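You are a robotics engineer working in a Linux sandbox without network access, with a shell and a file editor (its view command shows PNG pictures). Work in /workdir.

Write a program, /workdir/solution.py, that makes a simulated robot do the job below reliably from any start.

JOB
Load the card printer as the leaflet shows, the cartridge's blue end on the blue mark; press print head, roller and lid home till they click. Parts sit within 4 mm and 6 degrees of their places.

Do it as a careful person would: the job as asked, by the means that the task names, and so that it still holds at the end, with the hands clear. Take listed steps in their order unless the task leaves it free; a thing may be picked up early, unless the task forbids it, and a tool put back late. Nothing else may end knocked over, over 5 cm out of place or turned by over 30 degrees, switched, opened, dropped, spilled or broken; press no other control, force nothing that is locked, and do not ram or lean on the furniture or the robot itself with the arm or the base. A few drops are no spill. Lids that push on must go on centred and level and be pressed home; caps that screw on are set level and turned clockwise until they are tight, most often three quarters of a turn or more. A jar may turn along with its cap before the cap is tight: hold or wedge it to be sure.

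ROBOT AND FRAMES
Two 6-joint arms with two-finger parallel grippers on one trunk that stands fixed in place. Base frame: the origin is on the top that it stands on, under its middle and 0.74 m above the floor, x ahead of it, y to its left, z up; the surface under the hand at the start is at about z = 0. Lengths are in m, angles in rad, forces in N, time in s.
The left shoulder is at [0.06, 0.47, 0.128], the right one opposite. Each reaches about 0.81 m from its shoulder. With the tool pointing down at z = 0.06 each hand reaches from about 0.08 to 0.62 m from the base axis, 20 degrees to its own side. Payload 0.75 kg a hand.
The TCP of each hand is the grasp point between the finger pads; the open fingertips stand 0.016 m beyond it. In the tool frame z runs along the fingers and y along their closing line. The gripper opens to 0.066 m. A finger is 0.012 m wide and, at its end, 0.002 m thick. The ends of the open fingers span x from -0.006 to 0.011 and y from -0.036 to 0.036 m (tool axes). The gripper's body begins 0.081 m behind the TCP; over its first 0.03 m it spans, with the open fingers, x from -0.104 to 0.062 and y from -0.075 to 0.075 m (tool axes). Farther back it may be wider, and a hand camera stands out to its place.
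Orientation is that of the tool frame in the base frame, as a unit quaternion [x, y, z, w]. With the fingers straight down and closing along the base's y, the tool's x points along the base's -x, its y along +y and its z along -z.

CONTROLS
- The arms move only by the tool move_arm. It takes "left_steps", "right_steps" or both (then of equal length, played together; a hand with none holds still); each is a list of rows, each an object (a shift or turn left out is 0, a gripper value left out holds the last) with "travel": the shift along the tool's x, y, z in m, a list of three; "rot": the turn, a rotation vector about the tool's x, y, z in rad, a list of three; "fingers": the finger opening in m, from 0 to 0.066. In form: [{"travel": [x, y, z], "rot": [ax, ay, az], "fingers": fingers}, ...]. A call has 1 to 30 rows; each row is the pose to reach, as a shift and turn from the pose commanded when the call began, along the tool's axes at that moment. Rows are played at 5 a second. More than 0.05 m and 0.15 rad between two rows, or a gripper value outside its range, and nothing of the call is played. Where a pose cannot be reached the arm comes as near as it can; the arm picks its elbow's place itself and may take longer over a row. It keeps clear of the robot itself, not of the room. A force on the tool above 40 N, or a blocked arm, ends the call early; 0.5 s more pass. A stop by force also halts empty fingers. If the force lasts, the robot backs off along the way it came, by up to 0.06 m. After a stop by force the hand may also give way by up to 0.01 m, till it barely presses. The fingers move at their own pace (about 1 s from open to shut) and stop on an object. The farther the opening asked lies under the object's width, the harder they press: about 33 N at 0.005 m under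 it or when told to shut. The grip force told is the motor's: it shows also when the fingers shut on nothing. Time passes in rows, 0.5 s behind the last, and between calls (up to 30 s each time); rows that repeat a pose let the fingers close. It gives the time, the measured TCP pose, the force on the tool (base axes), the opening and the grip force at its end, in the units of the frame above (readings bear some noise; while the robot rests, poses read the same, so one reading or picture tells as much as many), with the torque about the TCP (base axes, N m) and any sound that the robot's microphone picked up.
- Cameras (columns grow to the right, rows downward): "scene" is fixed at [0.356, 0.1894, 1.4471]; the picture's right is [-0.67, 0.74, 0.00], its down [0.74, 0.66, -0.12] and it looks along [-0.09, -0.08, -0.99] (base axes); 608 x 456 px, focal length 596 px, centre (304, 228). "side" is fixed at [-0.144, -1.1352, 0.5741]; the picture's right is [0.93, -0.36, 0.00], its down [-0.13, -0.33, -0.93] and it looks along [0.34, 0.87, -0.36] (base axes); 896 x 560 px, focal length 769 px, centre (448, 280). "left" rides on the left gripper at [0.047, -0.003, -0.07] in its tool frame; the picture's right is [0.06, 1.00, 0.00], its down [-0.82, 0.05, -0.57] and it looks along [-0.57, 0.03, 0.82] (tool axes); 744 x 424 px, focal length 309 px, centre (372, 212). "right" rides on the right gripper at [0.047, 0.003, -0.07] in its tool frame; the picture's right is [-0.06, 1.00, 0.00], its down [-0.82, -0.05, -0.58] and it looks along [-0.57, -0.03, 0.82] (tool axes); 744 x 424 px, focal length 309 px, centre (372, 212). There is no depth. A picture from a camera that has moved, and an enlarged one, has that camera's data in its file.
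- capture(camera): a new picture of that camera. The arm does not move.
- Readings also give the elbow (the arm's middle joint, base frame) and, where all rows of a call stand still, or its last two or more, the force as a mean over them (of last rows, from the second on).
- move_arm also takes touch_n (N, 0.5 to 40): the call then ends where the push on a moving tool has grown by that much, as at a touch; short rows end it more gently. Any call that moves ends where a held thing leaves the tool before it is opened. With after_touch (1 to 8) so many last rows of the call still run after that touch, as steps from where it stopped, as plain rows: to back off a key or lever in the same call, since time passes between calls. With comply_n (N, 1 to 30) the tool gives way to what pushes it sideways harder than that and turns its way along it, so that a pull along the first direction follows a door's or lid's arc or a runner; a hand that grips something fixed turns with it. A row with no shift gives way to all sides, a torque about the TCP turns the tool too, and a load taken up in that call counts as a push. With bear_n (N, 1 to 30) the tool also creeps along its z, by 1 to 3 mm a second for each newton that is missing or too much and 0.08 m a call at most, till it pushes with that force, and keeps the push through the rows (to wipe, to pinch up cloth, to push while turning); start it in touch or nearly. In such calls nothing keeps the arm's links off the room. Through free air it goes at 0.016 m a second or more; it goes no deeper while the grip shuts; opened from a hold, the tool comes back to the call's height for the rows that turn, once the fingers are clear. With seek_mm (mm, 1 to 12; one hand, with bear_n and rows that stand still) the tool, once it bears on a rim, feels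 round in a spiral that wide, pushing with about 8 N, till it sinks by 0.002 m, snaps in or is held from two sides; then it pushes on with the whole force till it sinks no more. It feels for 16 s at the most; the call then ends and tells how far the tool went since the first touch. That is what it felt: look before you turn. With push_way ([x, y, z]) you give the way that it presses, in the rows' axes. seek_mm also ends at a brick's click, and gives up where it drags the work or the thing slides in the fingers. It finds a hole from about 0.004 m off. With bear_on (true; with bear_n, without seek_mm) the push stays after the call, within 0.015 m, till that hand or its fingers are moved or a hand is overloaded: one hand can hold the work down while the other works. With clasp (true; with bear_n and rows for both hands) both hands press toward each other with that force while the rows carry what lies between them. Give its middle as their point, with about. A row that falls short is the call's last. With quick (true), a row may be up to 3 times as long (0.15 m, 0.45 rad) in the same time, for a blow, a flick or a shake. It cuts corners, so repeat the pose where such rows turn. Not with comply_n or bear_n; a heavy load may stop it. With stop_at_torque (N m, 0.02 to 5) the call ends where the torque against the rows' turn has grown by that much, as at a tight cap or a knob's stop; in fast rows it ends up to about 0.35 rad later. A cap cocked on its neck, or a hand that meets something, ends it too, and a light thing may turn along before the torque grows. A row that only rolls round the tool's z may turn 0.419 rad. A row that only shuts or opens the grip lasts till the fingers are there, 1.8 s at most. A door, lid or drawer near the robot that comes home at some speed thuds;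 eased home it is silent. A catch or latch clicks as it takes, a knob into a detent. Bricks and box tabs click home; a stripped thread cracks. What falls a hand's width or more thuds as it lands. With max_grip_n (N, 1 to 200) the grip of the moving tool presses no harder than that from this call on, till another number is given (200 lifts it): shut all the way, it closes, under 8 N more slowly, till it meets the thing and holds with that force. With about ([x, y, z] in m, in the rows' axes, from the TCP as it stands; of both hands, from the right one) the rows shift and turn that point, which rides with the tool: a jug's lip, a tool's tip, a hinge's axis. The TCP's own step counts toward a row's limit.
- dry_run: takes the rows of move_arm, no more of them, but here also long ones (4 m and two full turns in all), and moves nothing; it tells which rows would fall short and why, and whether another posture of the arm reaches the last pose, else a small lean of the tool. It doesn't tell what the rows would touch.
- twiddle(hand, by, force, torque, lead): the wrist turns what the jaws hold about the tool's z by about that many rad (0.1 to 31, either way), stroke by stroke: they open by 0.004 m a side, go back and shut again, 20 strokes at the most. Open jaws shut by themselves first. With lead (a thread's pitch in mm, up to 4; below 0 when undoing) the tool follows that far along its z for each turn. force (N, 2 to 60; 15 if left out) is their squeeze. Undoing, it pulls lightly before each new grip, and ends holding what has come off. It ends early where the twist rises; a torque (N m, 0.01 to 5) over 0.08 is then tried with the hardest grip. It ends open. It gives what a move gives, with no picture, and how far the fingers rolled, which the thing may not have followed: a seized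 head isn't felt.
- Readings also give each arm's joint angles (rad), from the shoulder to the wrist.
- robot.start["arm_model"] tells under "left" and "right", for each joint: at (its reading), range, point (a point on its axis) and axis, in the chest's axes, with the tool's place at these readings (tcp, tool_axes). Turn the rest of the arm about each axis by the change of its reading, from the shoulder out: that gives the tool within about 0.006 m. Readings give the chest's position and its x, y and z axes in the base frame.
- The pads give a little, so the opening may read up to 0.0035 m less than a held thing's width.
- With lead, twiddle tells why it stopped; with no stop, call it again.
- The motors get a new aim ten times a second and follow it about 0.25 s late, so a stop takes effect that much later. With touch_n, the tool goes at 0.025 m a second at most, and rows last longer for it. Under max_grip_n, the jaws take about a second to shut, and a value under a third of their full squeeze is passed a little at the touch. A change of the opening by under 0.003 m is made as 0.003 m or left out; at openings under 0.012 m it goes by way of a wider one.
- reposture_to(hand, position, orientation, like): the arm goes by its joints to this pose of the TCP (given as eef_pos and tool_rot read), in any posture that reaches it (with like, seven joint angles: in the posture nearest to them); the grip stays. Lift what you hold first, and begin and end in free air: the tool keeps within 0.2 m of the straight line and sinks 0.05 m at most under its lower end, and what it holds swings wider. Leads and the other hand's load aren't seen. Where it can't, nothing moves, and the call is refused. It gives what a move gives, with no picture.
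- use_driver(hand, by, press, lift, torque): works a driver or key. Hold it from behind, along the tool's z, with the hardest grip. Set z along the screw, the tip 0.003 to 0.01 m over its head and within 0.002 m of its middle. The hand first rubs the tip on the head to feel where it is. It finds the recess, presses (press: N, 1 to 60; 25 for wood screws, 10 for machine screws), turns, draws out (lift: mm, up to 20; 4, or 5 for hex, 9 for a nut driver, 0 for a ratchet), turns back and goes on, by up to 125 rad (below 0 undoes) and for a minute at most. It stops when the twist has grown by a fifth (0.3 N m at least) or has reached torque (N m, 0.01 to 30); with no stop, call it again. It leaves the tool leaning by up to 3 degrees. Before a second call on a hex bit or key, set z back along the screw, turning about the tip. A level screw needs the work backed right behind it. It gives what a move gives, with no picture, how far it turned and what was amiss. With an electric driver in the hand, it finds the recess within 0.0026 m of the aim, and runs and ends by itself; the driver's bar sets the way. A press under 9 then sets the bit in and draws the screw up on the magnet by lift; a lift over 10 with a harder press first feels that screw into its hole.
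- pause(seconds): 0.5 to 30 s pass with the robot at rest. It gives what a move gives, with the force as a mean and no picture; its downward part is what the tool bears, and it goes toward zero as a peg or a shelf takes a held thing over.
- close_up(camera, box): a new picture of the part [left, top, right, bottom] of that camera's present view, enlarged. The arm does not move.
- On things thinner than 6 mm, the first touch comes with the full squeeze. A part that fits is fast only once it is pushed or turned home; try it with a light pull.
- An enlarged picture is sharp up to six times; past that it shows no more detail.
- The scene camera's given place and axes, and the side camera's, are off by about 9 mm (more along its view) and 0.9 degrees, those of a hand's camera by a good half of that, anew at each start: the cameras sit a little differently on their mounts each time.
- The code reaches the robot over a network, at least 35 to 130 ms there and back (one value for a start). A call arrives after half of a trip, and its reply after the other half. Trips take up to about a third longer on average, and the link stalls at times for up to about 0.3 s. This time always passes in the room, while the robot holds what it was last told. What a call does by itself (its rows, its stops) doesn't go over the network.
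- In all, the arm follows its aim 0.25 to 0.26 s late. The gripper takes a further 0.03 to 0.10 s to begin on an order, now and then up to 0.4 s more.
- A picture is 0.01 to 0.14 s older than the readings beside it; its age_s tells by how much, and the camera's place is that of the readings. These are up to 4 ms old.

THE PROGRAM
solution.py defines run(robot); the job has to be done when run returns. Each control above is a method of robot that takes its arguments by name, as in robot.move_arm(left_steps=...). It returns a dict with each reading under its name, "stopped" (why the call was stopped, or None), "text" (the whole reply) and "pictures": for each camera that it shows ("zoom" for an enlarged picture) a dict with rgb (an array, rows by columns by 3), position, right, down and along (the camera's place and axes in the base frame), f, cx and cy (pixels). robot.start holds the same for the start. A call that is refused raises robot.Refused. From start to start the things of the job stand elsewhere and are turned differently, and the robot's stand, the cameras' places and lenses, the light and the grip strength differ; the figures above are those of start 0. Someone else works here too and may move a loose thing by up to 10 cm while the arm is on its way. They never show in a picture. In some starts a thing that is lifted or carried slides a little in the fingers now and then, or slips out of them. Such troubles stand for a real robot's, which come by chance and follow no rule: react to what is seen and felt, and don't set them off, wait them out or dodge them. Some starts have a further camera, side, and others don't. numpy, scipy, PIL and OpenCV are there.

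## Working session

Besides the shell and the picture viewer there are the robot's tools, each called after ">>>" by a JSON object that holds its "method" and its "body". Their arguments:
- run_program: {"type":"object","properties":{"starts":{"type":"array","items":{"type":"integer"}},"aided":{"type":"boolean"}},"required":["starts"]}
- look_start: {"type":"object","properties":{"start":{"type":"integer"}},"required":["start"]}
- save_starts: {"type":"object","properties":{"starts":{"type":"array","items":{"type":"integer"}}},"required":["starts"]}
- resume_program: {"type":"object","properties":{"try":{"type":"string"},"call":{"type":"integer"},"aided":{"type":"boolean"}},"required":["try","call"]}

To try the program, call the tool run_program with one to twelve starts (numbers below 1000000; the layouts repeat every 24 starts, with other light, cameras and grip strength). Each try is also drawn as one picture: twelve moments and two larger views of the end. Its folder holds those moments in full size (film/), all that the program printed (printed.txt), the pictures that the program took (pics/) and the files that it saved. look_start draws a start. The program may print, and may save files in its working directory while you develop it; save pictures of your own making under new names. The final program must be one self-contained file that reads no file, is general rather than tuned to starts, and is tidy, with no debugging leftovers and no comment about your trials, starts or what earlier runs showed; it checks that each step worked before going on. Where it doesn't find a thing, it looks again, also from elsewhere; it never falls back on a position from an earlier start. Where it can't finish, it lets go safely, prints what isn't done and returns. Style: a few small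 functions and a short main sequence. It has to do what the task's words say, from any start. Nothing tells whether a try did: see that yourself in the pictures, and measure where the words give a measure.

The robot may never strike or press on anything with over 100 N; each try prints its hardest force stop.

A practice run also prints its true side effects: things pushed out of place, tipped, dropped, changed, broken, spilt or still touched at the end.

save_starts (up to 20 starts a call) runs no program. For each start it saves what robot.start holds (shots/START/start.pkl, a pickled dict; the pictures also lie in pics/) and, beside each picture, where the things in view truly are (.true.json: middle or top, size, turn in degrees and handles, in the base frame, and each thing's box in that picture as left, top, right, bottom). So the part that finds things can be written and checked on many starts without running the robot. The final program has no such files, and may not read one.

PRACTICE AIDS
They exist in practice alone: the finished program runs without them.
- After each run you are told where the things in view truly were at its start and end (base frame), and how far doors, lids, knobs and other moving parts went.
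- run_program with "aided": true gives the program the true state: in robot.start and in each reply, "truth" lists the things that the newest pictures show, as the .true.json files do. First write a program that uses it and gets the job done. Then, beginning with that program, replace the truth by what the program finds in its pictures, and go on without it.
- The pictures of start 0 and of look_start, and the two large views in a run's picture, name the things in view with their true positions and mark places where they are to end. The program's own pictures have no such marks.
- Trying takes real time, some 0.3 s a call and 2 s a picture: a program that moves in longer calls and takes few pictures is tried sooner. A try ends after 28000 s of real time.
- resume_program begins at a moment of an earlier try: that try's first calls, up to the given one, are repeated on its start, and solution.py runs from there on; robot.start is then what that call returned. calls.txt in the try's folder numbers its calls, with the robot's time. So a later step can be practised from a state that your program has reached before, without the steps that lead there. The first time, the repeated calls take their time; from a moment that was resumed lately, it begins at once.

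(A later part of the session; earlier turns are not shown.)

```bash
cd /workdir; cat src/g_plan.py src/e_arm.py
```

```text
# ---------------------------------------------------------------- planning

Grasp = collections.namedtuple('Grasp', 'part hand tool thickness opening cost skews')
Move = collections.namedtuple('Move', 'grasp pick goal last')
Seat = collections.namedtuple('Seat', 'holder pose depth grip clicks')

# The parts in the leaflet's order: what takes each, where, how deep it goes in, the grip it bears, whether it clicks.
SEATS = {
    'head': Seat('printer', shift(0, HEAD_Y * MM, FLOOR * MM) @ turn(2, 90 * DEG), 7.2 * MM, 200, True),
    'roller': Seat('printer', shift(0, ROLLER_Y * MM, FLOOR * MM) @ turn(2, 90 * DEG), 7.2 * MM, 200, True),
    'cartridge': Seat('printer', shift(0, HEAD_Y * MM, FLOOR * MM), 11.4 * MM, 200, False),
    'lid': Seat('printer', shift(0, BAY * MM, 98.5 * MM), 6.5 * MM, 200, True),
    'hopper': Seat('printer', shift(0, TRAY_Y * MM, 60.3 * MM), 11.7 * MM, 22, False),
    'pack': Seat('hopper', shift(z=3 * MM), 53 * MM, 20, False),
    'weight': Seat('hopper', shift(z=33 * MM), 23 * MM, 200, False),
}

# Where each can be held: the axis that the pads close along, their place and the thickness there (mm), and a cost.
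CLOSING = {'x': turn(2, 90 * DEG) @ DOWN, 'y': DOWN, 'z': turn(0, -90 * DEG) @ DOWN}
HANDLES = {
    'head': [('x', (0, 0, 17), 12, 0), ('x', (0, 0, 22), 12, 0.4), ('x', (0, 20, 4.5), 24, 1),
             ('y', (0, 0, 23.5), 28, 0.2), ('y', (0, 0, 27), 28, 0.7), ('y', (0, 0, 4.5), 60, 1.5),
             ('z', (0, 0, 14.5), 29, 0.2), ('z', (0, 27, 7.1), 14.2, 0.8)],
    'roller': [('x', (0, 0, 30), 12, 0), ('x', (0, 0, 35), 12, 0.3), ('x', (0, 29, 17), 20, 1.2),
               ('x', (0, 31, 8), 20, 1.5), ('y', (0, 0, 31), 28, 0), ('y', (0, 0, 35), 28, 0.15),
               ('y', (0, 0, 39), 28, 0.4), ('z', (0, 29, 10.9), 21.8, 1.2)],
    'cartridge': [('y', (0, 0, 49), 12, 0), ('x', (0, 0, 49), 34, 0), ('y', (0, 0, 54), 12, 0.3),
                  ('x', (0, 0, 54), 34, 0.3), ('x', (36.5, 0, 6), 3, 1.5), ('z', (34, 45, 20.5), 41, 2)],
    'lid': [('x', (0, 0, 40), 12, 0), ('x', (0, 0, 45), 12, 0.3), ('x', (66, 0, 13), 4, 1), ('x', (66, 60, 13), 4, 2),
            ('y', (0, 0, 44), 60, 2), ('y', (0, 102, 13), 4, 1.5), ('y', (45, 102, 13), 4, 2),
            ('z', (60, 0, 16), 32, 2)],
    'hopper': [('y', (0, 45.5, 39), 3, 0), ('y', (10, 45.5, 44), 3, 0.5), ('x', (29.5, 31, 44), 3, 1),
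               ('x', (0, 35, 12), 62, 2.5), ('z', (21, 0, 1.5), 3, 1)],
    'pack': [('x', (0, 0, 17), 54, 0), ('x', (0, 28, 16), 54, 1),
             ('z', (16, 0, 15), 30, 0.7), ('z', (15, 30, 15), 30, 1)],
    'weight': [('x', (0, 0, 19), 12, 0), ('x', (0, 8, 24), 12, 0.4), ('x', (0, 32, 5), 52, 1),
               ('y', (0, 0, 19), 36, 0), ('y', (0, 0, 24), 36, 0.3), ('y', (0, 0, 29), 36, 0.7),
               ('z', (18, 0, 5), 10, 1), ('z', (0, 33, 5), 10, 1.2)],
}
LIFT, BACK = 0.065, shift(z=-0.06)
# In a tight place the hand may come in askew; the part then swings into line with the pads as they close.
SKEWS = [(PAD @ turn(0, roll * DEG) @ turn(2, spin * DEG) @ shift(z=-abs(roll) / 6 * MM) @ inv(PAD),
          abs(roll) / 6 + abs(spin) / 12) for roll in (0, -12, 12) for spin in (0, -20, 20)]
EASE = np.array([0.2, 0.2, 0.6, 0.3, 0.3, 0.3])
TABLE = MM * np.array([[(-2000, -2000, -500), (2000, 2000, 0)]])
BULK = {name: shape.boxes for name, shape in SHAPES.items()}
BULK['leaflet'] = MM * np.array([[(-153, -213, -200), (153, 213, 3)]])


def cloud(piece, pitch):
    """Points all through a piece of eight corners."""
    points = piece.reshape(2, 2, 2, 3)
    for axis in range(3):
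        a, b = np.moveaxis(points, axis, 0)
        points = np.linspace(a, b, 2 + int(norm(b - a, axis=-1).max() / pitch), axis=axis)
    return points.reshape(-1, 3)


@functools.cache
def hand_cloud(mm, load=None, pitch=0.008):
    """Points of the fingers, the hand, the forearm and a load, each group with the clearance that it should have."""
    return [(np.vstack([cloud(piece, pitch) for piece in finger_pieces(mm * MM)]), 0.008),
            (np.vstack([cloud(piece, 0.02) for piece in HAND]), 0.018), (cloud(LIMBS[2][1], 0.035), 0.03),
            (cloud(box_corners(SHAPES[load]), 0.02) if load else np.zeros((0, 3)), 0.012)]


def distances(obstacles, points, far=0.06):
    least = np.full(len(points), far)
    for back, boxes in obstacles:
        p = apply(back, points)
        k = np.flatnonzero(((p > boxes.min((0, 1)) - far) & (p < boxes.max((0, 1)) + far)).all(1))
        least[k] = np.minimum(least[k], np.maximum(boxes[:, :1] - p[k], p[k] - boxes[:, 1:]).max(2).min(0))
    return least


def obstacles_but(cell, *names):
    return [(EYE, ROOM.boxes)] + [(inv(cell.belief.pose(name)), BULK[name]) for name in cell.known(*names)]


def clearance(cell, obstacles, hand, q, width, load=None):
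    """How much room the arm has at a posture: 1 is enough, 0 is a touch."""
    belief = cell.belief
    frames = [belief.local[hand + ' base'] @ F for F in links(SIDE[hand], q + belief.offsets[hand])]
    places = frames[-1], frames[-1], frames[2], frames[-1] @ belief.local.get(load, EYE)
    own = [(inv(frames[i]), piece[None, [0, -1]]) for i, piece in LIMBS[:2]]
    return min(distances(obstacles + own * (F is not frames[2]), apply(F, points)).min(initial=1) / wanted
               for F, (points, wanted) in zip(places, hand_cloud(round(width / MM), load)))


@functools.cache
def grasps_of(name):
    """All ways to take a part by a handle without touching the rest of it. Each part is the same turned half round."""
    grasps = {}
    for axis, (x, y, z), thickness, cost in HANDLES[name]:
        opening = min(round(OPEN / MM), thickness + 18)
        margin = min(2.5, (opening - thickness) / 2)

        def clear(T, *widths):
            return all(distances([(T, BULK[name])], points, 0.003).min() > (margin - 0.6) * MM
                       for mm in widths for points, _ in hand_cloud(mm, None, 0.004)[:2])

        for side, tilt, flip in itertools.product({y, -y} if x else {y}, range(0, 360, 10), (0, np.pi)):
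            tool = shift(x * MM, side * MM, z * MM) @ CLOSING[axis] @ turn(1, tilt * DEG) @ turn(2, flip) @ inv(PAD)
            if clear(tool, opening, (opening + thickness) / 2 + margin, thickness + 2 * margin):
                skews = [extra if clear(tool @ skew, opening) else np.inf for skew, extra in SKEWS]
                for T, hand in itertools.product((tool, turn(2, np.pi) @ tool), SIDE):
                    grasps[(hand, *T.round(5).flat)] = Grasp(name, hand, T, thickness * MM, opening * MM, cost, skews)
    return list(grasps.values())


def stops(T):
    """The tool's poses at a grasp, lifted from it, and drawn back from it."""
    return T, shift(z=LIFT) @ T, T @ BACK


def room_to_work(cell, obstacles, grasp, T):
    """The least clearance while a hand comes to tool pose T, grips and lifts."""
    return min(clearance(cell, obstacles, grasp.hand, cell.belief.posture(grasp.hand, V), width)
               for V, width in zip((T, *stops(T)), (grasp.thickness, grasp.opening, grasp.thickness, grasp.opening)))


def lean(T):
    return np.arccos(-T[..., 2, 2].clip(-1, 1))


def strain(cell, hand, T, opening, leeway=0.):
    """The cost of working at each tool pose in T, for being near the joints' limits or the table, or leaning."""
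    cost, k = np.full(len(T), np.inf), np.flatnonzero(lean(T) < (75 + 100 * leeway) * DEG)
    body, tips = ((T[k, 2, :3] @ np.vstack(pieces).T).min(1) + T[k, 2, 3] + 0.1 * leeway
                  for pieces in (HAND, finger_pieces(opening)))
    k, body = k[(body > 0.008) & (tips > 0.001)], body[(body > 0.008) & (tips > 0.001)]
    q = cell.belief.posture(hand, np.array(stops(T[k])))
    margin = np.minimum(q - LOWEST, HIGHEST - q) / EASE
    cramp = ((1 - margin).clip(0) ** 2).sum(2).T @ [1.5, 0.5, 0.5]
    cost[k] = cramp + lean(T[k]) ** 2 + 3 * (1 - body / 0.02).clip(0) ** 2
    cost[k[margin.min((0, 2)) < -2 * leeway]] = np.inf
    return cost


def free_spots(cell, name, rests):
    """Poses on the table at which a part can be put down, and a cost for how cramped, far off or unsteady each is."""
    grid = np.array(list(itertools.product(np.arange(0.13, 0.54, 0.04), np.arange(-0.48, 0.49, 0.04), [0.])))
    room = distances(obstacles_but(cell, name), grid + [0, 0, 0.01], 0.25) - norm(SHAPES[name].bounds()[1, :2])
    cost = 0.01 / room.clip(0.001, 0.1) + 0.4 * norm(grid - cell.belief.pose(name)[:3, 3], axis=1)
    chosen = []
    for k in np.argsort(-room):
        if room[k] > 0.02 and all(norm(grid[k] - grid[j]) > 0.05 for j in chosen):
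            chosen.append(k)
    spots = [(shift(*grid[k]) @ turn(2, a * DEG) @ rest, cost[k] + 30 * rarity)
             for k in chosen for a in range(0, 360, 30) for rest, rarity in rests]
    return [pose for pose, _ in spots], np.array([cost for _, cost in spots])


def resting_place(cell, hand, name, opening):
    """Where the part in this hand is best put down; at worst it goes down as it hangs."""
    local, obstacles = cell.belief.local[name], obstacles_but(cell, name)
    spots, cost = free_spots(cell, name, RESTS[name] + [(lying(name, DOWN @ local), 0.2)])
    tools = spots @ inv(local)
    cost += strain(cell, hand, tools, opening) + 1.5 * norm(tools[:, :3, 3] - cell.belief.pose(hand)[:3, 3], axis=1)
    for k in np.argsort(cost)[:np.isfinite(cost).sum()]:
        if all(clearance(cell, obstacles, hand, cell.belief.posture(hand, T), opening) > 0.6 for T in stops(tools[k])):
            return spots[k]
    raise Hopeless(f'there is no room for the {name}')


def teetering(name):
    """Poses on an edge from which a part drops upright when it is let go."""
    size = SHAPES[name].bounds()[1]
    return [(lying(name, turn(axis, share * np.arctan2(size[1 - axis], 0.4 * size[2]))), share / 10)
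            for axis in (0, 1) for share in (0.35, 0.65)]


def cheapest_moves(cost, final):
    """The cheapest chain of (pose, grasp) for picks and placings, from a first pose to one with a final cost.

    Also gives for each first pose and grasp the cost of the best chain that begins so.
    """
    n, to_go, before = len(SKEWS), final, None
    while not np.array_equal(to_go, before):
        placed = (cost[n:] + to_go[n:, None]).min(0) + 1.5
        before, to_go = to_go, np.minimum(final, (cost + placed).min(1))
    chain, pose = [], to_go[:n].argmin()
    while to_go[pose] < final[pose]:
        grasp = (cost[pose] + placed).argmin()
        chain += [(pose, grasp), (pose := n + (cost[n:, grasp] + to_go[n:]).argmin(), grasp)]
    return chain, cost[:n] + placed


def plan(cell, name, failures):
    """How to take a part, and where to put it next: its seat, or a spot from which that can be reached."""
    here, grasps, obstacles, n = cell.belief.pose(name), grasps_of(name), obstacles_but(cell, name), len(SKEWS)
    seats = twins(name, cell.belief.pose(SEATS[name].holder) @ SEATS[name].pose)
    spots, spot_costs = free_spots(cell, name, [rest for rest in RESTS[name] if rest[1] <= STEADY * (here[2, 2] < 0.9)])
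    edges, edge_costs = free_spots(cell, name, teetering(name) if here[2, 2] < 0.9 else [])
    poses, ends = np.array([here] * n + seats + spots + edges), n + np.arange(len(seats))
    final = np.float32([np.inf] * n + [0] * len(seats) + [np.inf] * len(spots) + [11] * len(edges))

    def tools(grasp):
        T = poses @ grasp.tool
        T[:n] @= np.array([skew for skew, _ in SKEWS])
        return T

    def costs(grasp):
        T = tools(grasp)
        blame = sum(blame for failed, blame in failures
                    if failed.hand == grasp.hand and near(failed.tool, grasp.tool, 3, 15))
        cost = strain(cell, grasp.hand, T, grasp.opening) + grasp.cost / 2 + blame
        cost[ends] = 2 * cost[ends] + (lean(T[ends]) / (32 * DEG)) ** 4
        return np.float32(cost + np.r_[grasp.skews, [0] * len(seats), spot_costs, edge_costs])

    cost, checked = np.array([costs(grasp) for grasp in grasps]).T, set()
    while True:
        chain, totals = cheapest_moves(cost, final)
        if checked.issuperset(chain):
            break
        best = np.argsort(totals, axis=None)[:12 + len(checked)]
        firsts = [divmod(k, len(grasps)) for k in best if totals.flat[k] < np.inf]
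        for pose, k in set(chain + firsts) - checked:
            room = room_to_work(cell, obstacles, grasps[k], tools(grasps[k])[pose])
            cost[pose, k] += 3 * max(0, 1 - room) ** 2 if room > 0.25 else np.inf
            checked.add((pose, k))
    if not chain:
        return None
    (start, k), (goal, _) = chain[:2]
    return Move(grasps[k], grasps[k].tool @ SKEWS[start][0], poses[goal], goal in ends)


def travel(cell, arm, T):
    """Take the tool to T, over and round all that is in the way; a load is carried no higher than it has to be."""
    belief, hand, load = cell.belief, arm.hand, cell.load_of(arm.hand)
    obstacles, shoulder = obstacles_but(cell, load) + [(EYE, TABLE)], np.array([0.06, 0.47 * arm.side])
    a, b = arm.goal, belief.posture(hand, T).clip(LOWEST, HIGHEST)

    def via(share, height, reach, floor=True):
        V = belief.tool(hand, a + share * (b - a))
        out = V[:2, 3] - shoulder
        V[:3, 3] = *(shoulder + unit(out) * np.clip(norm(out), 0.2, reach)), max(V[2, 3] * floor, height)
        return belief.posture(hand, V).clip(LOWEST, HIGHEST)

    def risk(path):
        postures = [q for a, b in itertools.pairwise(path) for q in strides(arm.side, a, b, 0.03)]
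        return sum(0.02 + 0.25 * bool(load) * tool_pose(arm.side, q)[2, 3]
                   + max(0, 1.8 - clearance(cell, obstacles, hand, q, arm.width, load)) ** 3 for q in postures)

    levels = ((0.13, 0.6), (0.16, 0.58), (0.19, 0.56), (0.22, 0.53), (0.25, 0.5), (0.3, 0.42), (0.3, 0.3))
    paths = [[a, b]] + [[a, via(0, *level), via(1, *level), b] for level in levels]
    if load:
        low = belief.tool(hand, a)[2, 3], 0.6, False
        paths += [[a, via(share / 2, *low), via(share, *low), via(share + 0.15, *level), via(1, *level), b]
                  for share in (0.35, 0.6, 0.8) for level in levels[:5]]
    arm.follow([q for q in min(paths, key=risk)[1:] for _ in range(2)])


def park(cell, *arms):
    for arm in arms:
        T = shift(0.22, 0.5 * arm.side, 0.28) @ DOWN
        if norm(gap(cell.belief.tool(arm.hand, arm.goal), T)[:3]) > 0.03:
            travel(cell, arm, T)
# ---------------------------------------------------------------- moving a soft arm

class Trouble(Exception):
    """A step did not work, and can be tried again; `blame` is how much that speaks against the grasp."""

    def __init__(self, what, blame=1.):
        super().__init__(what)
        self.blame = blame


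class Hopeless(Exception):
    """The job cannot go on."""


YIELD = 1 / np.array([72, 255, 235, 65, 72, 12])
FRICTION = MM * np.array([4.5, 11, 7, 2, 1.5, 5.5])
OPEN, SLIP = 0.066, 0.15


def read_posture(reply, hand):
    T = shift(*reply[hand + '_eef_pos'])
    T[:3, :3] = Rotation.from_quat(reply[hand + '_tool_rot']).as_matrix()
    return joint_angles(SIDE[hand], T)


def strides(side, a, b, step):
    """Postures from a (left out) to b, at most `step` apart in the tool's place and three times that in rad."""
    for n in itertools.count(1):
        postures = np.linspace(a, b, n + 1)
        poses = [tool_pose(side, q) for q in postures]
        if max(norm(untwist(inv(A) @ B) / [1, 1, 1, 3, 3, 3]) for A, B in zip(poses, poses[1:])) < step:
            return list(postures[1:])


class Arm:
    """Commands joint postures ahead of sag and friction, and learns what its commands still miss by."""

    def __init__(self, robot, belief, hand):
        self.robot, self.belief, self.hand, self.side = robot, belief, hand, SIDE[hand]
        self.q = self.goal = read_posture(robot.start, hand)
        self.width, self.clicked, self.grasp, self.hold = robot.start[hand + '_width'], False, None, None
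        self.way, self.doubt = np.zeros(6), 9.
        self.aim = self.order(self.q, 0)

    def order(self, q, push):
        """The command that holds posture q while the pads push down with `push` newtons."""
        tool, J = tool_pose(self.side, q), jacobian(self.side, q)
        loads = ((apply(tool, np.array([-0.01, 0, -0.16])), 9.5), ((tool @ PAD)[:3, 3], -push))
        torque = sum(J.T @ np.r_[0, 0, up, np.cross(point, [0, 0, up])] for point, up in loads)
        return q + FRICTION * self.way + YIELD * torque

    def follow(self, postures, push=0., free=True, **options):
        """Go through the postures; `free` says that nothing is touched at the end."""
        orders, start = [self.aim], self.q
        for q, force in zip(postures, np.ones(len(postures)) * push):
            self.way = np.where(abs(q - self.goal) > 0.5 * MM, np.sign(q - self.goal), self.way)
            self.goal = q
            orders += strides(self.side, orders[-1], self.order(q, force), 0.032)
        for i in range(1, len(orders), 26):
            if self.play(orders[i:i + 26], **options):
                self.goal, self.way, self.doubt = self.q, np.zeros(6), 9.
                self.aim = self.order(self.q, 0)
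                why = self.reply['stopped']
                raise Trouble(f'the {self.hand} arm was stopped: {why}', SLIP if 'left the tool' in why else 1)
        self.doubt += 0.5 + 2 * norm(self.q - start)
        if free:
            self.doubt /= 1 + self.doubt
            self.aim = self.aim + self.doubt * (self.order(self.q, 0) - self.aim)

    def play(self, orders, fingers=None, **options):
        back = inv(tool_pose(self.side, self.aim))
        steps = [untwist(back @ tool_pose(self.side, q)) for q in orders]
        rows = [{'travel': list(x[:3]), 'rot': list(x[3:])} | ({} if fingers is None else {'fingers': fingers})
                for x in steps]
        self.reply = self.robot.move_arm(**{self.hand + '_steps': rows}, **options)
        self.aim, self.q = orders[-1], read_posture(self.reply, self.hand)
        self.width = self.reply[self.hand + '_width']
        self.clicked |= bool(re.search('heard:.*(snap|click)', self.reply['text']))
        self.belief.read(self.hand, self.q)
        return self.reply['stopped']

    def grip(self, opening, **options):
        before = np.inf
        while abs(self.width - opening) > 1.5 * MM and abs(self.width - before) > 0.3 * MM:
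            before = self.width
            self.play([self.aim] * 3, fingers=opening, **options)

    def line(self, T, step=0.015, **options):
        """Take the tool straight to T."""
        A = self.belief.tool(self.hand, self.goal)
        n = 1 + int(norm(gap(A, T) / [1, 1, 1, 3, 3, 3]) / step)
        self.follow([self.belief.posture(self.hand, between(A, T, min(i / n, 1))) for i in range(1, n + 2)], **options)

    def settle(self, T, tolerance, start, tries=6):
        """Come from `start` to T with all joints on the move, again and again till the tool rests close enough."""
        way, shares = unit(gap(start, T)[:3]), ((1, 1), (1, 1), (0.8, 0.5), (0.6, 0), (0.3, 0), (0, 0), (0, 0))
        for _ in range(tries):
            goal = self.belief.posture(self.hand, T)
            back = self.belief.posture(self.hand, start) - goal
            run_up = np.where(back < 0, -1, 1) * (0.012 - abs(back)).clip(0)
            self.follow([goal + a * back + b * run_up for a, b in shares])
            miss = gap(self.belief.tool(self.hand, self.q), T)[:3]
            if norm(miss * [1, 1, 0.5]) < tolerance or miss @ way > 5 * MM:
                break

    def holds(self, thickness):
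        return abs(self.width + 0.8 * MM - thickness) < min(3 * MM, 0.45 * thickness)
```

View /workdir/runs/028_start23/film.png

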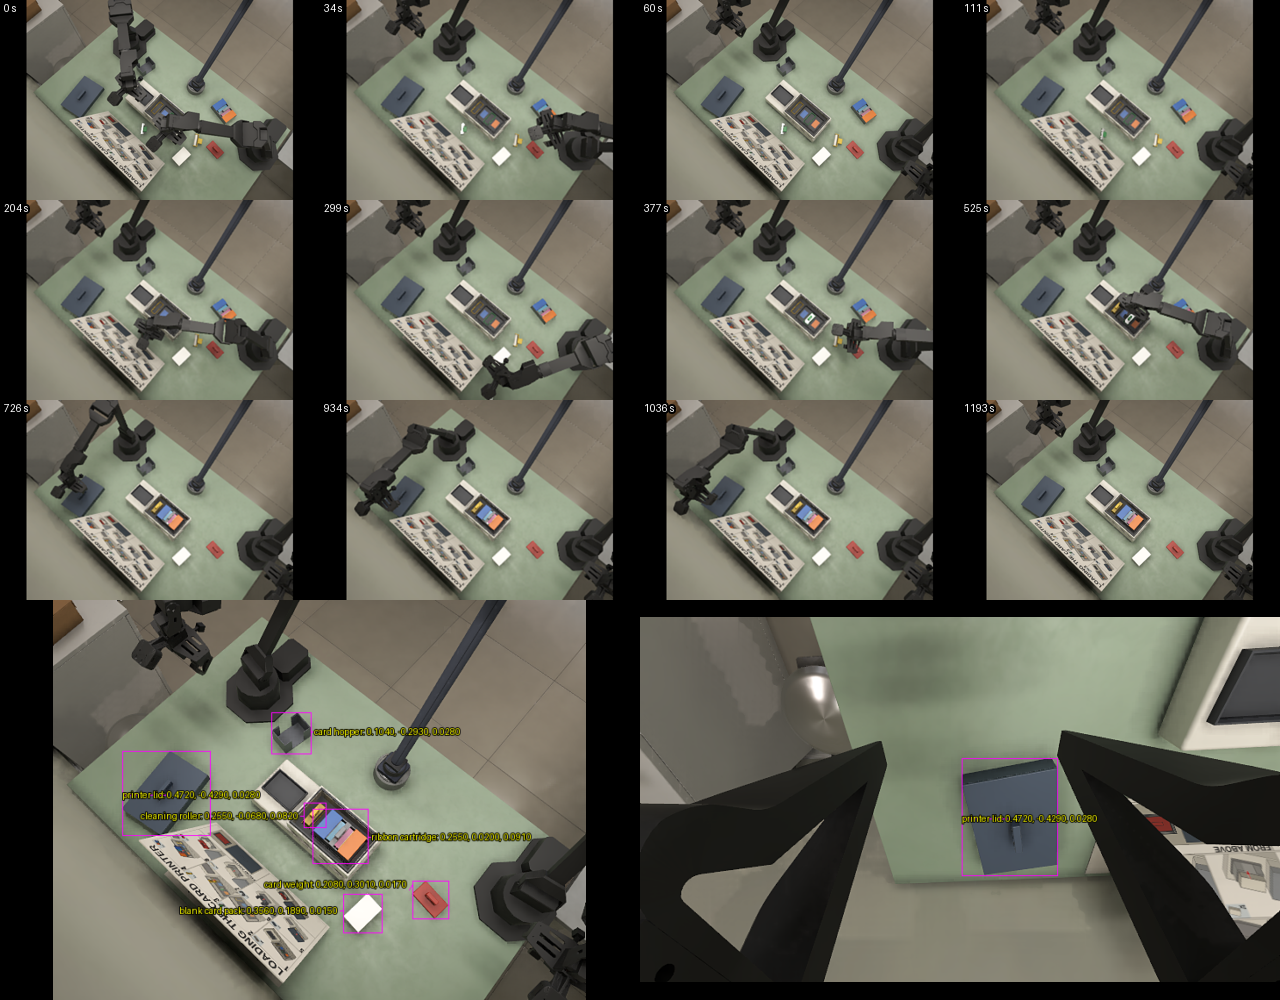

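```bash
cd /workdir; grep -n -i "stop" runs/028_start23/calls.txt | head -5 | cut -c1-400; wc -l runs/028_start23/calls.txt; sed -n 330,380p runs/028_start23/calls.txt | cut -c1-250; ls runs/028_start23/pics | tail -20; ls runs/028_start23/film
```

```text
393 runs/028_start23/calls.txt
330 942.4 s move_arm
331 942.5 s capture
332 950.3 s move_arm
333 951.5 s move_arm
334 958.8 s move_arm
335 958.8 s capture
336 966.7 s move_arm
337 968.0 s move_arm
338 975.5 s move_arm
339 975.6 s capture
340 983.5 s move_arm
341 984.7 s move_arm
342 992.4 s move_arm
343 992.4 s capture
344 1000.2 s move_arm
345 1001.6 s move_arm
346 1009.2 s move_arm
347 1009.2 s capture
348 1017.2 s move_arm
349 1018.7 s move_arm
350 1026.3 s move_arm
351 1027.1 s move_arm
352 1027.1 s capture
353 1035.0 s move_arm
354 1036.3 s move_arm
355 1043.9 s move_arm
356 1043.9 s capture
357 1051.7 s move_arm
358 1053.1 s move_arm
359 1060.7 s move_arm
360 1061.5 s move_arm
361 1061.5 s capture
362 1069.4 s move_arm
363 1070.7 s move_arm
364 1078.3 s move_arm
365 1078.4 s capture
366 1086.2 s move_arm
367 1087.6 s move_arm
368 1095.1 s move_arm
369 1095.2 s capture
370 1103.0 s move_arm
371 1104.4 s move_arm
372 1112.0 s move_arm
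373 1112.0 s capture
374 1120.0 s move_arm
375 1121.3 s move_arm
376 1128.8 s move_arm
377 1128.9 s capture
378 1136.6 s move_arm
379 1137.9 s move_arm
380 1145.3 s move_arm
395_right.json
395_right.png
400_right.json
400_right.png
405_right.json
405_right.png
409_right.json
409_right.png
414_right.json
414_right.png
418_right.json
418_right.png
422_right.json
422_right.png
426_right.json
426_right.png
431_right.json
431_right.png
436_right.json
436_right.png
00_0s.png
01_34s.png
02_60s.png
03_111s.png
04_204s.png
05_299s.png
06_377s.png
07_525s.png
08_726s.png
09_934s.png
10_1036s.png
11_1193s.png
```

```bash
cd /workdir; cat src/f_look.py
```

```text
# ---------------------------------------------------------------- looking

POOR, GOOD, CLEAR, SURE = 0.3, 0.4, 0.68, {name: 0.5 for name in SHAPES} | {'printer': 0.43, 'leaflet': 0.64}
RESTING, FALLEN, HELD = spreads((20, 20, 0.2), (0.1, 0.1, 8)), spreads(7, 8), spreads((1.2, 0.4, 1.5), (0.6, 1.3, 0.6))


def camera_pose(picture):
    T = shift(*picture['position'])
    T[:3, :3] = Rotation.from_matrix(np.transpose([picture[k] for k in ('right', 'down', 'along')])).as_matrix()
    return T


def box_corners(shape):
    return corners(*shape.bounds().T / MM)


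def on_table(T):
    return T[2, 3] < 0.05


def nearest_rest(name, T):
    rests = [(rest @ turn(2, a), rarity) for rest, rarity in RESTS[name] for a in (0, np.pi)]
    return max(rests, key=lambda item: item[0][2, :3] @ T[2, :3])


def rested(name, T):
    """Pose T after the thing has come to rest on the table, in its nearest way."""
    rest = nearest_rest(name, T)[0]
    R = T @ inv(rest)
    return shift(*T[:2, 3]) @ turn(2, np.arctan2(R[1, 0] - R[0, 1], R[0, 0] + R[1, 1])) @ rest


def rarity_of(name, T):
    rest, rarity = nearest_rest(name, T)
    return rarity if rest[2, :3] @ T[2, :3] > np.cos(7 * DEG) else LEANING


def covariance(T, sigma):
    """A pose's doubt in its own axes, from its spreads in the base's."""
    axes = np.kron(np.eye(2), T[:3, :3])
    return axes.T * sigma ** 2 @ axes


def level_grid(x, y, z=0.):
    return np.stack(np.meshgrid(x, y, [z]), -1)[:, :, 0]


def table_top(view, pose):
    """The lowest and the highest x and y of the table's top, from a view from above at this pose."""
    x, y = np.arange(-0.2, 0.72, 0.004), np.arange(-0.75, 0.75, 0.004)
    uv = view.pixels(apply(inv(pose), level_grid(x, y)))
    table = view.shows(uv) * (view.colours[TINT['table']][view.at(uv)] - 0.4)
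    x, y = x[table.sum(0) > 0], y[table.sum(1) > 0]
    return np.array([[x.min(initial=0), y.min(initial=-0.5)], [0.72, y.max(initial=0.5)]])


class Witness:
    """A view in which a lost thing is looked for. A dropped part may lie in any way, and on other things."""

    def __init__(self, cell, name, view):
        self.name, self.shape, self.view, self.dropped = name, SHAPES.get(name), view, name in cell.dropped
        self.pose, self.hiders = cell.belief.pose(view.camera), cell.hiders(name, view)
        self.back, self.obstacles = inv(self.pose), obstacles_but(cell, name, *cell.lost)
        self.cell, self.top = cell, table_top(cell.overview, cell.belief.pose('scene camera'))

    def strange(self):
        """A map of where the view shows neither the table, nor a known thing, nor what was there from the first."""
        view, grid = self.view, self.view.grid(3)
        uv = grid.reshape(-1, 2)
        usual = view.colours[TINT['table']][view.at(uv)]
        for (shape, M), grow in itertools.product(self.hiders + [(ROOM, self.back)], (0, 4 * MM)):
            tints = tints_at(shape, view, M, uv, grow)
            due = view.colours[(tints, *view.at(uv))] if self.dropped and shape is not SHAPES['leaflet'] else 1
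            usual = np.maximum(usual, due * (tints != BEHIND))
        ground = view.ground(uv, self.pose)
        beyond = (ground[:, :2] != ground[:, :2].clip(*self.top)).any(1)
        usual = np.max([usual, beyond, self.cell.clutter_at(ground)], 0)
        return cv2.resize(np.float32(1 - usual.reshape(grid.shape[:2])), view.free.shape[::-1])

    def spots(self):
        """Points in line with the places where the view has most of the thing's key colour."""
        view, size = self.view, self.shape.bounds()[1]
        if self.name not in SEATS:
            return [np.array([x, y, size[2] / 2]) for x in (0.35, 0.55) for y in (-0.12, 0.12)]
        grid = level_grid(*(np.arange(*ends, 0.003) for ends in self.top.T), size[2] / 2)
        uv = view.pixels(apply(self.back, grid))
        amount = self.strange * view.colours[KEY_TINTS[self.name]].max(0).clip(0.3 * self.dropped)
        amount = cv2.GaussianBlur(amount[view.at(uv)] * view.shows(uv), (0, 0), size[0] / 0.006)
        peaks = np.argwhere((amount == cv2.dilate(amount, np.ones((15, 15)))) & (amount > 0.1))
        return [grid[i, j] for i, j in sorted(peaks, key=lambda p: -amount[tuple(p)])[:3]]

    def footholds(self, spot):
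        """Where the thing may stand if its middle is in line with this spot."""
        eye, half = self.pose[:3, 3], np.array([0, 0, self.shape.bounds()[1, 2] / 2])
        heights = np.arange(0, 0.15 if self.dropped else MM, 3 * MM)[:, None]
        feet = eye + (spot - eye) * (heights + half[2] - eye[2]) / (spot[2] - eye[2]) - half
        free = distances(self.obstacles, feet) > 0
        return feet[np.r_[True, free[1:] & ~free[:-1]]]

    def match(self, foot, ways):
        """How well the thing matches at best if it lies in one of these ways near that foothold: score, pose, doubt."""
        name, shape, level = self.name, self.shape, len(ways) == 1 and foot[2] < MM
        far = 400 * shape.bounds()[1, 0] + (16 if self.dropped else 6) if name in SEATS else 70
        doubt = covariance(ways[0], spreads((far, far, 4), (1, 1, 8)) if level else spreads(far, 8))
        angles = range(-30, 31, 10) if name == 'leaflet' else range(0, 360, 10 if level else 20)
        centred = [shift(*-apply(T, shape.bounds().mean(0))[:2]) @ T for T in ways]
        guesses = [self.back @ shift(*foot) @ turn(2, a * DEG) @ T for T in centred for a in angles]
        score, M, _ = search(shape, self.view, guesses, doubt, self.hiders, 'table' if foot[2] < MM else None)
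        return score * min(1, 0.3 + shown(shape, self.view, M, self.hiders)), self.pose @ M, doubt

    def judge(self, T, doubt):
        """A pose's score in this view, the share of the thing that shows, and the pose and its doubt after that."""
        shape, view, M = self.shape, self.view, self.back @ T
        if shown(shape, view, M, self.hiders) < 0.1:
            return 0., 0., T, doubt
        score, M, information = search(shape, view, guesses_around(shape, M, doubt), doubt, self.hiders, None)
        return (score + 0.3 * (overlap(shape, view, M, self.strange)(M) - 0.6), shown(shape, view, M, self.hiders),
                self.pose @ M, inv(inv(doubt) + information) + np.diag(spreads(2, 1) ** 2))

    def best_pose(self, spot, last, earlier):
        """The thing's likeliest pose near a spot, with its score; `last` holds its last pose if that is near."""
        name, groups = self.name, ways_to_lie(self.name, self.dropped)
        found = [self.match(foot, ways) for foot in self.footholds(spot) for ways in groups]
        found.sort(key=lambda item: rarity_of(name, item[1]) - item[0])
        if not self.dropped:
            return found[0][0] - rarity_of(name, found[0][1]), found[0][1]
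        judged = []
        for T, doubt in [(T, covariance(T, FALLEN)) for T in last] + [item[1:] for item in found[:12]]:
            scores = []
            for witness in [self] + earlier[-3:]:
                score, share, T, doubt = witness.judge(T, doubt)
                scores.append((score, share))
            scores, shares = np.transpose(scores)
            judged.append((scores @ shares / max(shares.sum(), 0.7) * min(1, shares[0] / 0.25) - rarity_of(name, T), T))
        return max(judged, key=lambda item: item[0])


class Cell:
    """The robot, and what it knows of the things around it."""

    def __init__(self, robot):
        self.robot, self.belief, self.lost, self.unsighted = robot, Belief(), set(SHAPES), set(SIDE)
        self.tables = dict.fromkeys(['scene', *SIDE], np.array([136., 148, 122]))
        self.hues, self.mounts, self.clicked = collections.defaultdict(list), {}, set()
        self.belief.put('scene camera', None, camera_pose(robot.start['pictures']['scene']), np.zeros(6))
        self.belief.loosen('scene camera', spreads((7, 7, 14), 0.9))
        for hand in SIDE:
            self.belief.add_arm(hand, read_posture(robot.start, hand), camera_pose(robot.start['pictures'][hand]))
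            self.mounts[hand] = self.belief.local[hand + ' camera']
        self.arms = {hand: Arm(robot, self.belief, hand) for hand in SIDE}
        self.overview = self.picture('scene')
        self.clutter, self.dropped = np.zeros(self.overview.free.shape), {}

    def known(self, *but):
        return [name for name in SHAPES if name in self.belief.slot and name not in but]

    def lose(self, name):
        """Note that a thing is not where it was; a part may then lie in any way, and its witnesses are out of date."""
        self.lost.add(name)
        if name in SEATS:
            self.dropped[name] = []

    def busy(self):
        return [arm for arm in self.arms.values() if arm.grasp]

    def load_of(self, hand):
        return next((name for name in self.known() if self.belief.parent[name] == hand), None)

    def note_clutter(self):
        """Remember what else the scene camera shows, so that it is not taken for a part later on."""
        view = self.picture('scene')
        self.clutter = cv2.dilate(Witness(self, None, view).strange * view.free, np.ones((7, 7)))

    def clutter_at(self, points):
        uv = self.overview.pixels(apply(inv(self.belief.pose('scene camera')), points))
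        return self.clutter[self.overview.at(uv)] * self.overview.shows(uv, True)

    def picture(self, camera, around=None, radius=0.):
        """A new view with the robot itself blanked out; the scene's can be enlarged around a place."""
        if around is None:
            shot = self.robot.capture(camera=camera)['pictures'][camera]
        else:
            whole, point = self.robot.start['pictures'][camera], apply(inv(self.belief.pose('scene camera')), around)
            size, middle = np.array(whole['rgb'].shape[1::-1]), np.array([whole['cx'], whole['cy']])
            half = size * np.clip(radius * whole['f'] / point[2] / size[1], 1 / 12, 0.45)
            middle = np.clip(middle + whole['f'] * point[:2] / point[2], half, size - half)
            shot = self.robot.close_up(camera=camera, box=[*middle - half, *middle + half])['pictures']['zoom']
        centre, up = (shot['cx'] - 0.5, shot['cy'] - 0.5), camera_pose(shot)[2, :3]
        view = View(camera + ' camera', shot['rgb'], shot['f'], centre, up, self.tables[camera])
        if camera in SIDE:
            self.belief.read(camera, joint_angles(SIDE[camera], camera_pose(shot) @ inv(self.mounts[camera])))
        if camera in self.unsighted and self.arms[camera].width > 0.06:
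            self.sight_fingers(camera, view)
        self.blank_robot(camera, view)
        self.measure_table(camera, view)
        return view.afresh(self.tables[camera])

    def measure_table(self, camera, view):
        """Find the table's colour in this view. Its hue is learnt for each camera where the top should be bare."""
        uv = view.grid(6).reshape(-1, 2)
        pixels, ground = view.smooth[view.at(uv)] + 0.1, view.ground(uv, self.belief.pose(view.camera))
        hues, lit = pixels / pixels[:, 1:2], view.shows(uv) & (pixels[:, 1] > 70) & (pixels[:, 1] < 245)
        bare = lit & (abs(ground[:, :2] - [0.33, 0]) < [0.35, 0.52]).all(1)
        for shape, M in self.hiders(None, view):
            bare &= tints_at(shape, view, M, uv, 0.01) == BEHIND
        if bare.mean() > 0.1 and (camera == 'scene' or self.known()):
            self.hues[camera].append(np.median(hues[bare], 0))
        if self.hues[camera]:
            alike = lit & (abs(hues / np.median(self.hues[camera], 0) - 1) < 0.05).all(1)
            if alike.mean() > 0.06:
                self.tables[camera] = np.median(pixels[alike], 0)

    def blank_robot(self, camera, view):
        belief = self.belief
        for hand, arm in self.arms.items():
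            if hand == camera:
                frame, pieces = hand, finger_pieces(arm.width, FINGER_IN_VIEW)
            else:
                frame, pieces = hand + ' base', arm_pieces(arm.side, belief.angles(hand), arm.width)
            for piece in pieces:
                view.blank(apply(belief.relate(frame, view.camera)[0], piece), int(view.f / 110) + 1)

    def sight_fingers(self, hand, view):
        """Find from the open fingers how the hand's camera truly sits."""
        M, doubt = self.belief.expect(hand, view.camera)
        guesses = [shift(z=depth * MM) @ M for depth in range(-24, 25, 4)]
        score, M, information = search(fingers_shape(self.arms[hand].width), view, guesses, 2 * doubt, behind=None)
        if score > 0.56 and self.belief.learn(hand, view.camera, M, information):
            self.unsighted.discard(hand)

    def hiders(self, name, view):
        return [(SHAPES[other], self.belief.relate(other, view.camera)[0]) for other in self.known(name, *self.lost)]

    def sight(self, name, view):
        """Look for a thing where it is thought to be, and learn from what is seen."""
        shape, (M, doubt) = SHAPES[name], self.belief.expect(name, view.camera)
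        doubt = 3 * doubt + np.diag(spreads(0.7, 0.3) ** 2)
        score, M, information = search(shape, view, guesses_around(shape, M, doubt), doubt, self.hiders(name, view),
                                       'table' if name == 'leaflet' or on_table(self.belief.pose(name)) else None)
        blur = 8 if name == 'leaflet' else 2 if view.camera == 'scene camera' else 1
        enough = SURE[name] if name in self.lost else GOOD if rarity_of(name, self.belief.pose(name)) <= USUAL else POOR
        return score > enough and self.belief.learn(name, view.camera, M, information, blur)

    def hold(self, name, arm, local):
        arm.hold = local
        self.belief.put(name, arm.hand, local, np.zeros(6))
        self.belief.loosen(name, HELD, inv(local) @ PAD)

    def sight_load(self, name, arm, view):
        """See how a part sits in the fingers; it is taken to have slid or swung only where that fits clearly better."""
        shape, part = SHAPES[name], inv(PAD) @ arm.hold
        pads = self.belief.relate(arm.hand, view.camera)[0] @ PAD
        down = MM * unit((self.belief.pose(arm.hand) @ PAD)[2, :3] * [-1, 0, -1])
        if name in SMALL:
            covers = overlap(shape, view, pads @ part, view.colours[KEY_TINTS[name]].max(0), KEY_TINTS[name])
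            mm = np.argmax([covers(pads @ shift(*mm * down) @ part) - 0.02 * (mm > 0) - 0.005 * mm for mm in range(17)])
            return self.hold(name, arm, PAD @ shift(*mm * down) @ part)

        def slip(M):
            return untwist(inv(pads) @ M @ inv(part)) * [1, 0, 1, 0, 1, 0]

        def steadiness(M):
            return -0.01 * abs(slip(M) / spreads(2, 1.1)).sum()

        guesses = [pads @ shift(*mm * down) @ turn(1, degrees * DEG) @ part
                   for mm in range(-8, 17, 4) for degrees in range(-36, 37, 6)]
        doubt = adjoint(inv(part)) * HELD ** 2 @ adjoint(inv(part)).T
        score, M, information = search(shape, view, guesses, doubt, (), None, steadiness)
        if score > GOOD:
            self.hold(name, arm, PAD @ twist(slip(M) * (norm(slip(M) / HELD) > 2.5)) @ part)
            self.belief.learn(name, view.camera, M, information)

    def taken(self, name, T):
        """Whether another thing already stands where this one would be."""
        middle = apply(T, SHAPES[name].bounds().mean(0))
        return any((np.diff(np.vstack([SHAPES[other].bounds(), apply(inv(self.belief.pose(other)), middle)])[[0, 2, 1]],
                            axis=0) > 0).all() for other in self.known(name, *self.lost))

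    def places(self, name, witness):
        """The spots where a lost thing may be, each with the thing's last pose if that is in line with it."""
        if name not in self.known():
            return [(spot, []) for spot in witness.spots()]
        last = self.belief.pose(name)
        middle, spots = apply(last, SHAPES[name].bounds().mean(0)), witness.spots()
        aside = [norm(np.cross(spot - middle, unit(middle - witness.pose[:3, 3]))) for spot in spots]
        places = [(spot, [last] if distance < 0.03 else []) for spot, distance in zip(spots, aside)]
        return places if min(aside, default=1) < 0.01 else places + [(middle, [last])]

    def finds(self, name, view):
        """A lost thing's best pose at each place where it may be, with the score and the witness of each."""
        witness = Witness(self, name, view)
        for spot, last in self.places(name, witness):
            if view.camera == 'scene camera' and name in SEATS:
                witness = Witness(self, name, self.picture('scene', spot, 0.06 + SHAPES[name].bounds().max()))
            score, T = witness.best_pose(spot, last, self.dropped.get(name))
            witness.view = witness.view.afresh(witness.view.table)
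            if witness.dropped or score > SURE[name]:
                yield score, T, witness
            if witness.dropped and score > CLEAR:
                break

    def discover(self, names, view):
        """Look for lost things anywhere in the view; the best match has the first claim on a place."""
        finds = sorted((find for name in names for find in self.finds(name, view)), key=lambda find: -find[0])
        for name, witness in {witness.name: witness for _, _, witness in finds[::-1] if witness.dropped}.items():
            self.dropped[name] = self.dropped[name][-4:] + [witness]
        for score, T, witness in finds:
            name = witness.name
            if name in self.lost and (score > GOOD if witness.dropped else not self.taken(name, T)):
                if name in self.known():
                    T = min(twins(name, T), key=lambda T: norm(gap(self.belief.pose(name), T)))
                resting = not witness.dropped or near(T, rested(name, T), 10, 7)
                self.belief.put(name, None, *((rested(name, T), RESTING) if resting else (T, FALLEN / 2)))
                self.lost.discard(name)
                if not self.sight(name, witness.view.afresh(witness.view.table)):
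                    self.lost.add(name)

    def check_on(self, name, view):
        """Whether a thing is seen where it is thought to be; it is lost if it should show clearly and doesn't."""
        M = self.belief.relate(name, view.camera)[0]
        share, from_above = shown(SHAPES[name], view, M, self.hiders(name, view)), view.up @ unit(M[:3, 3]) < -0.4
        if share > (0.1 if name == 'printer' else 0.25) and self.sight(name, view):
            self.lost.discard(name)
            return True
        if share > 0.7 and from_above and self.belief.parent[name] is None:
            self.lose(name)
        return False

    def look(self, camera, *wanted):
        """Take a picture, check on all things in it and search it for the wanted ones. Gives those that were seen."""
        view, load = self.picture(camera), self.load_of(camera)
        if load:
            self.sight_load(load, self.arms[camera], view)
        astray = self.lost.intersection(wanted, SEATS)
        seen = {name for name in self.known(*astray, *map(self.load_of, SIDE)) if self.check_on(name, view)}
        missing = self.lost.intersection(wanted)
        for group in (['printer'], ['leaflet'], SEATS):
            self.discover([name for name in group if name in missing], view)
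        return (seen | missing) - self.lost
```

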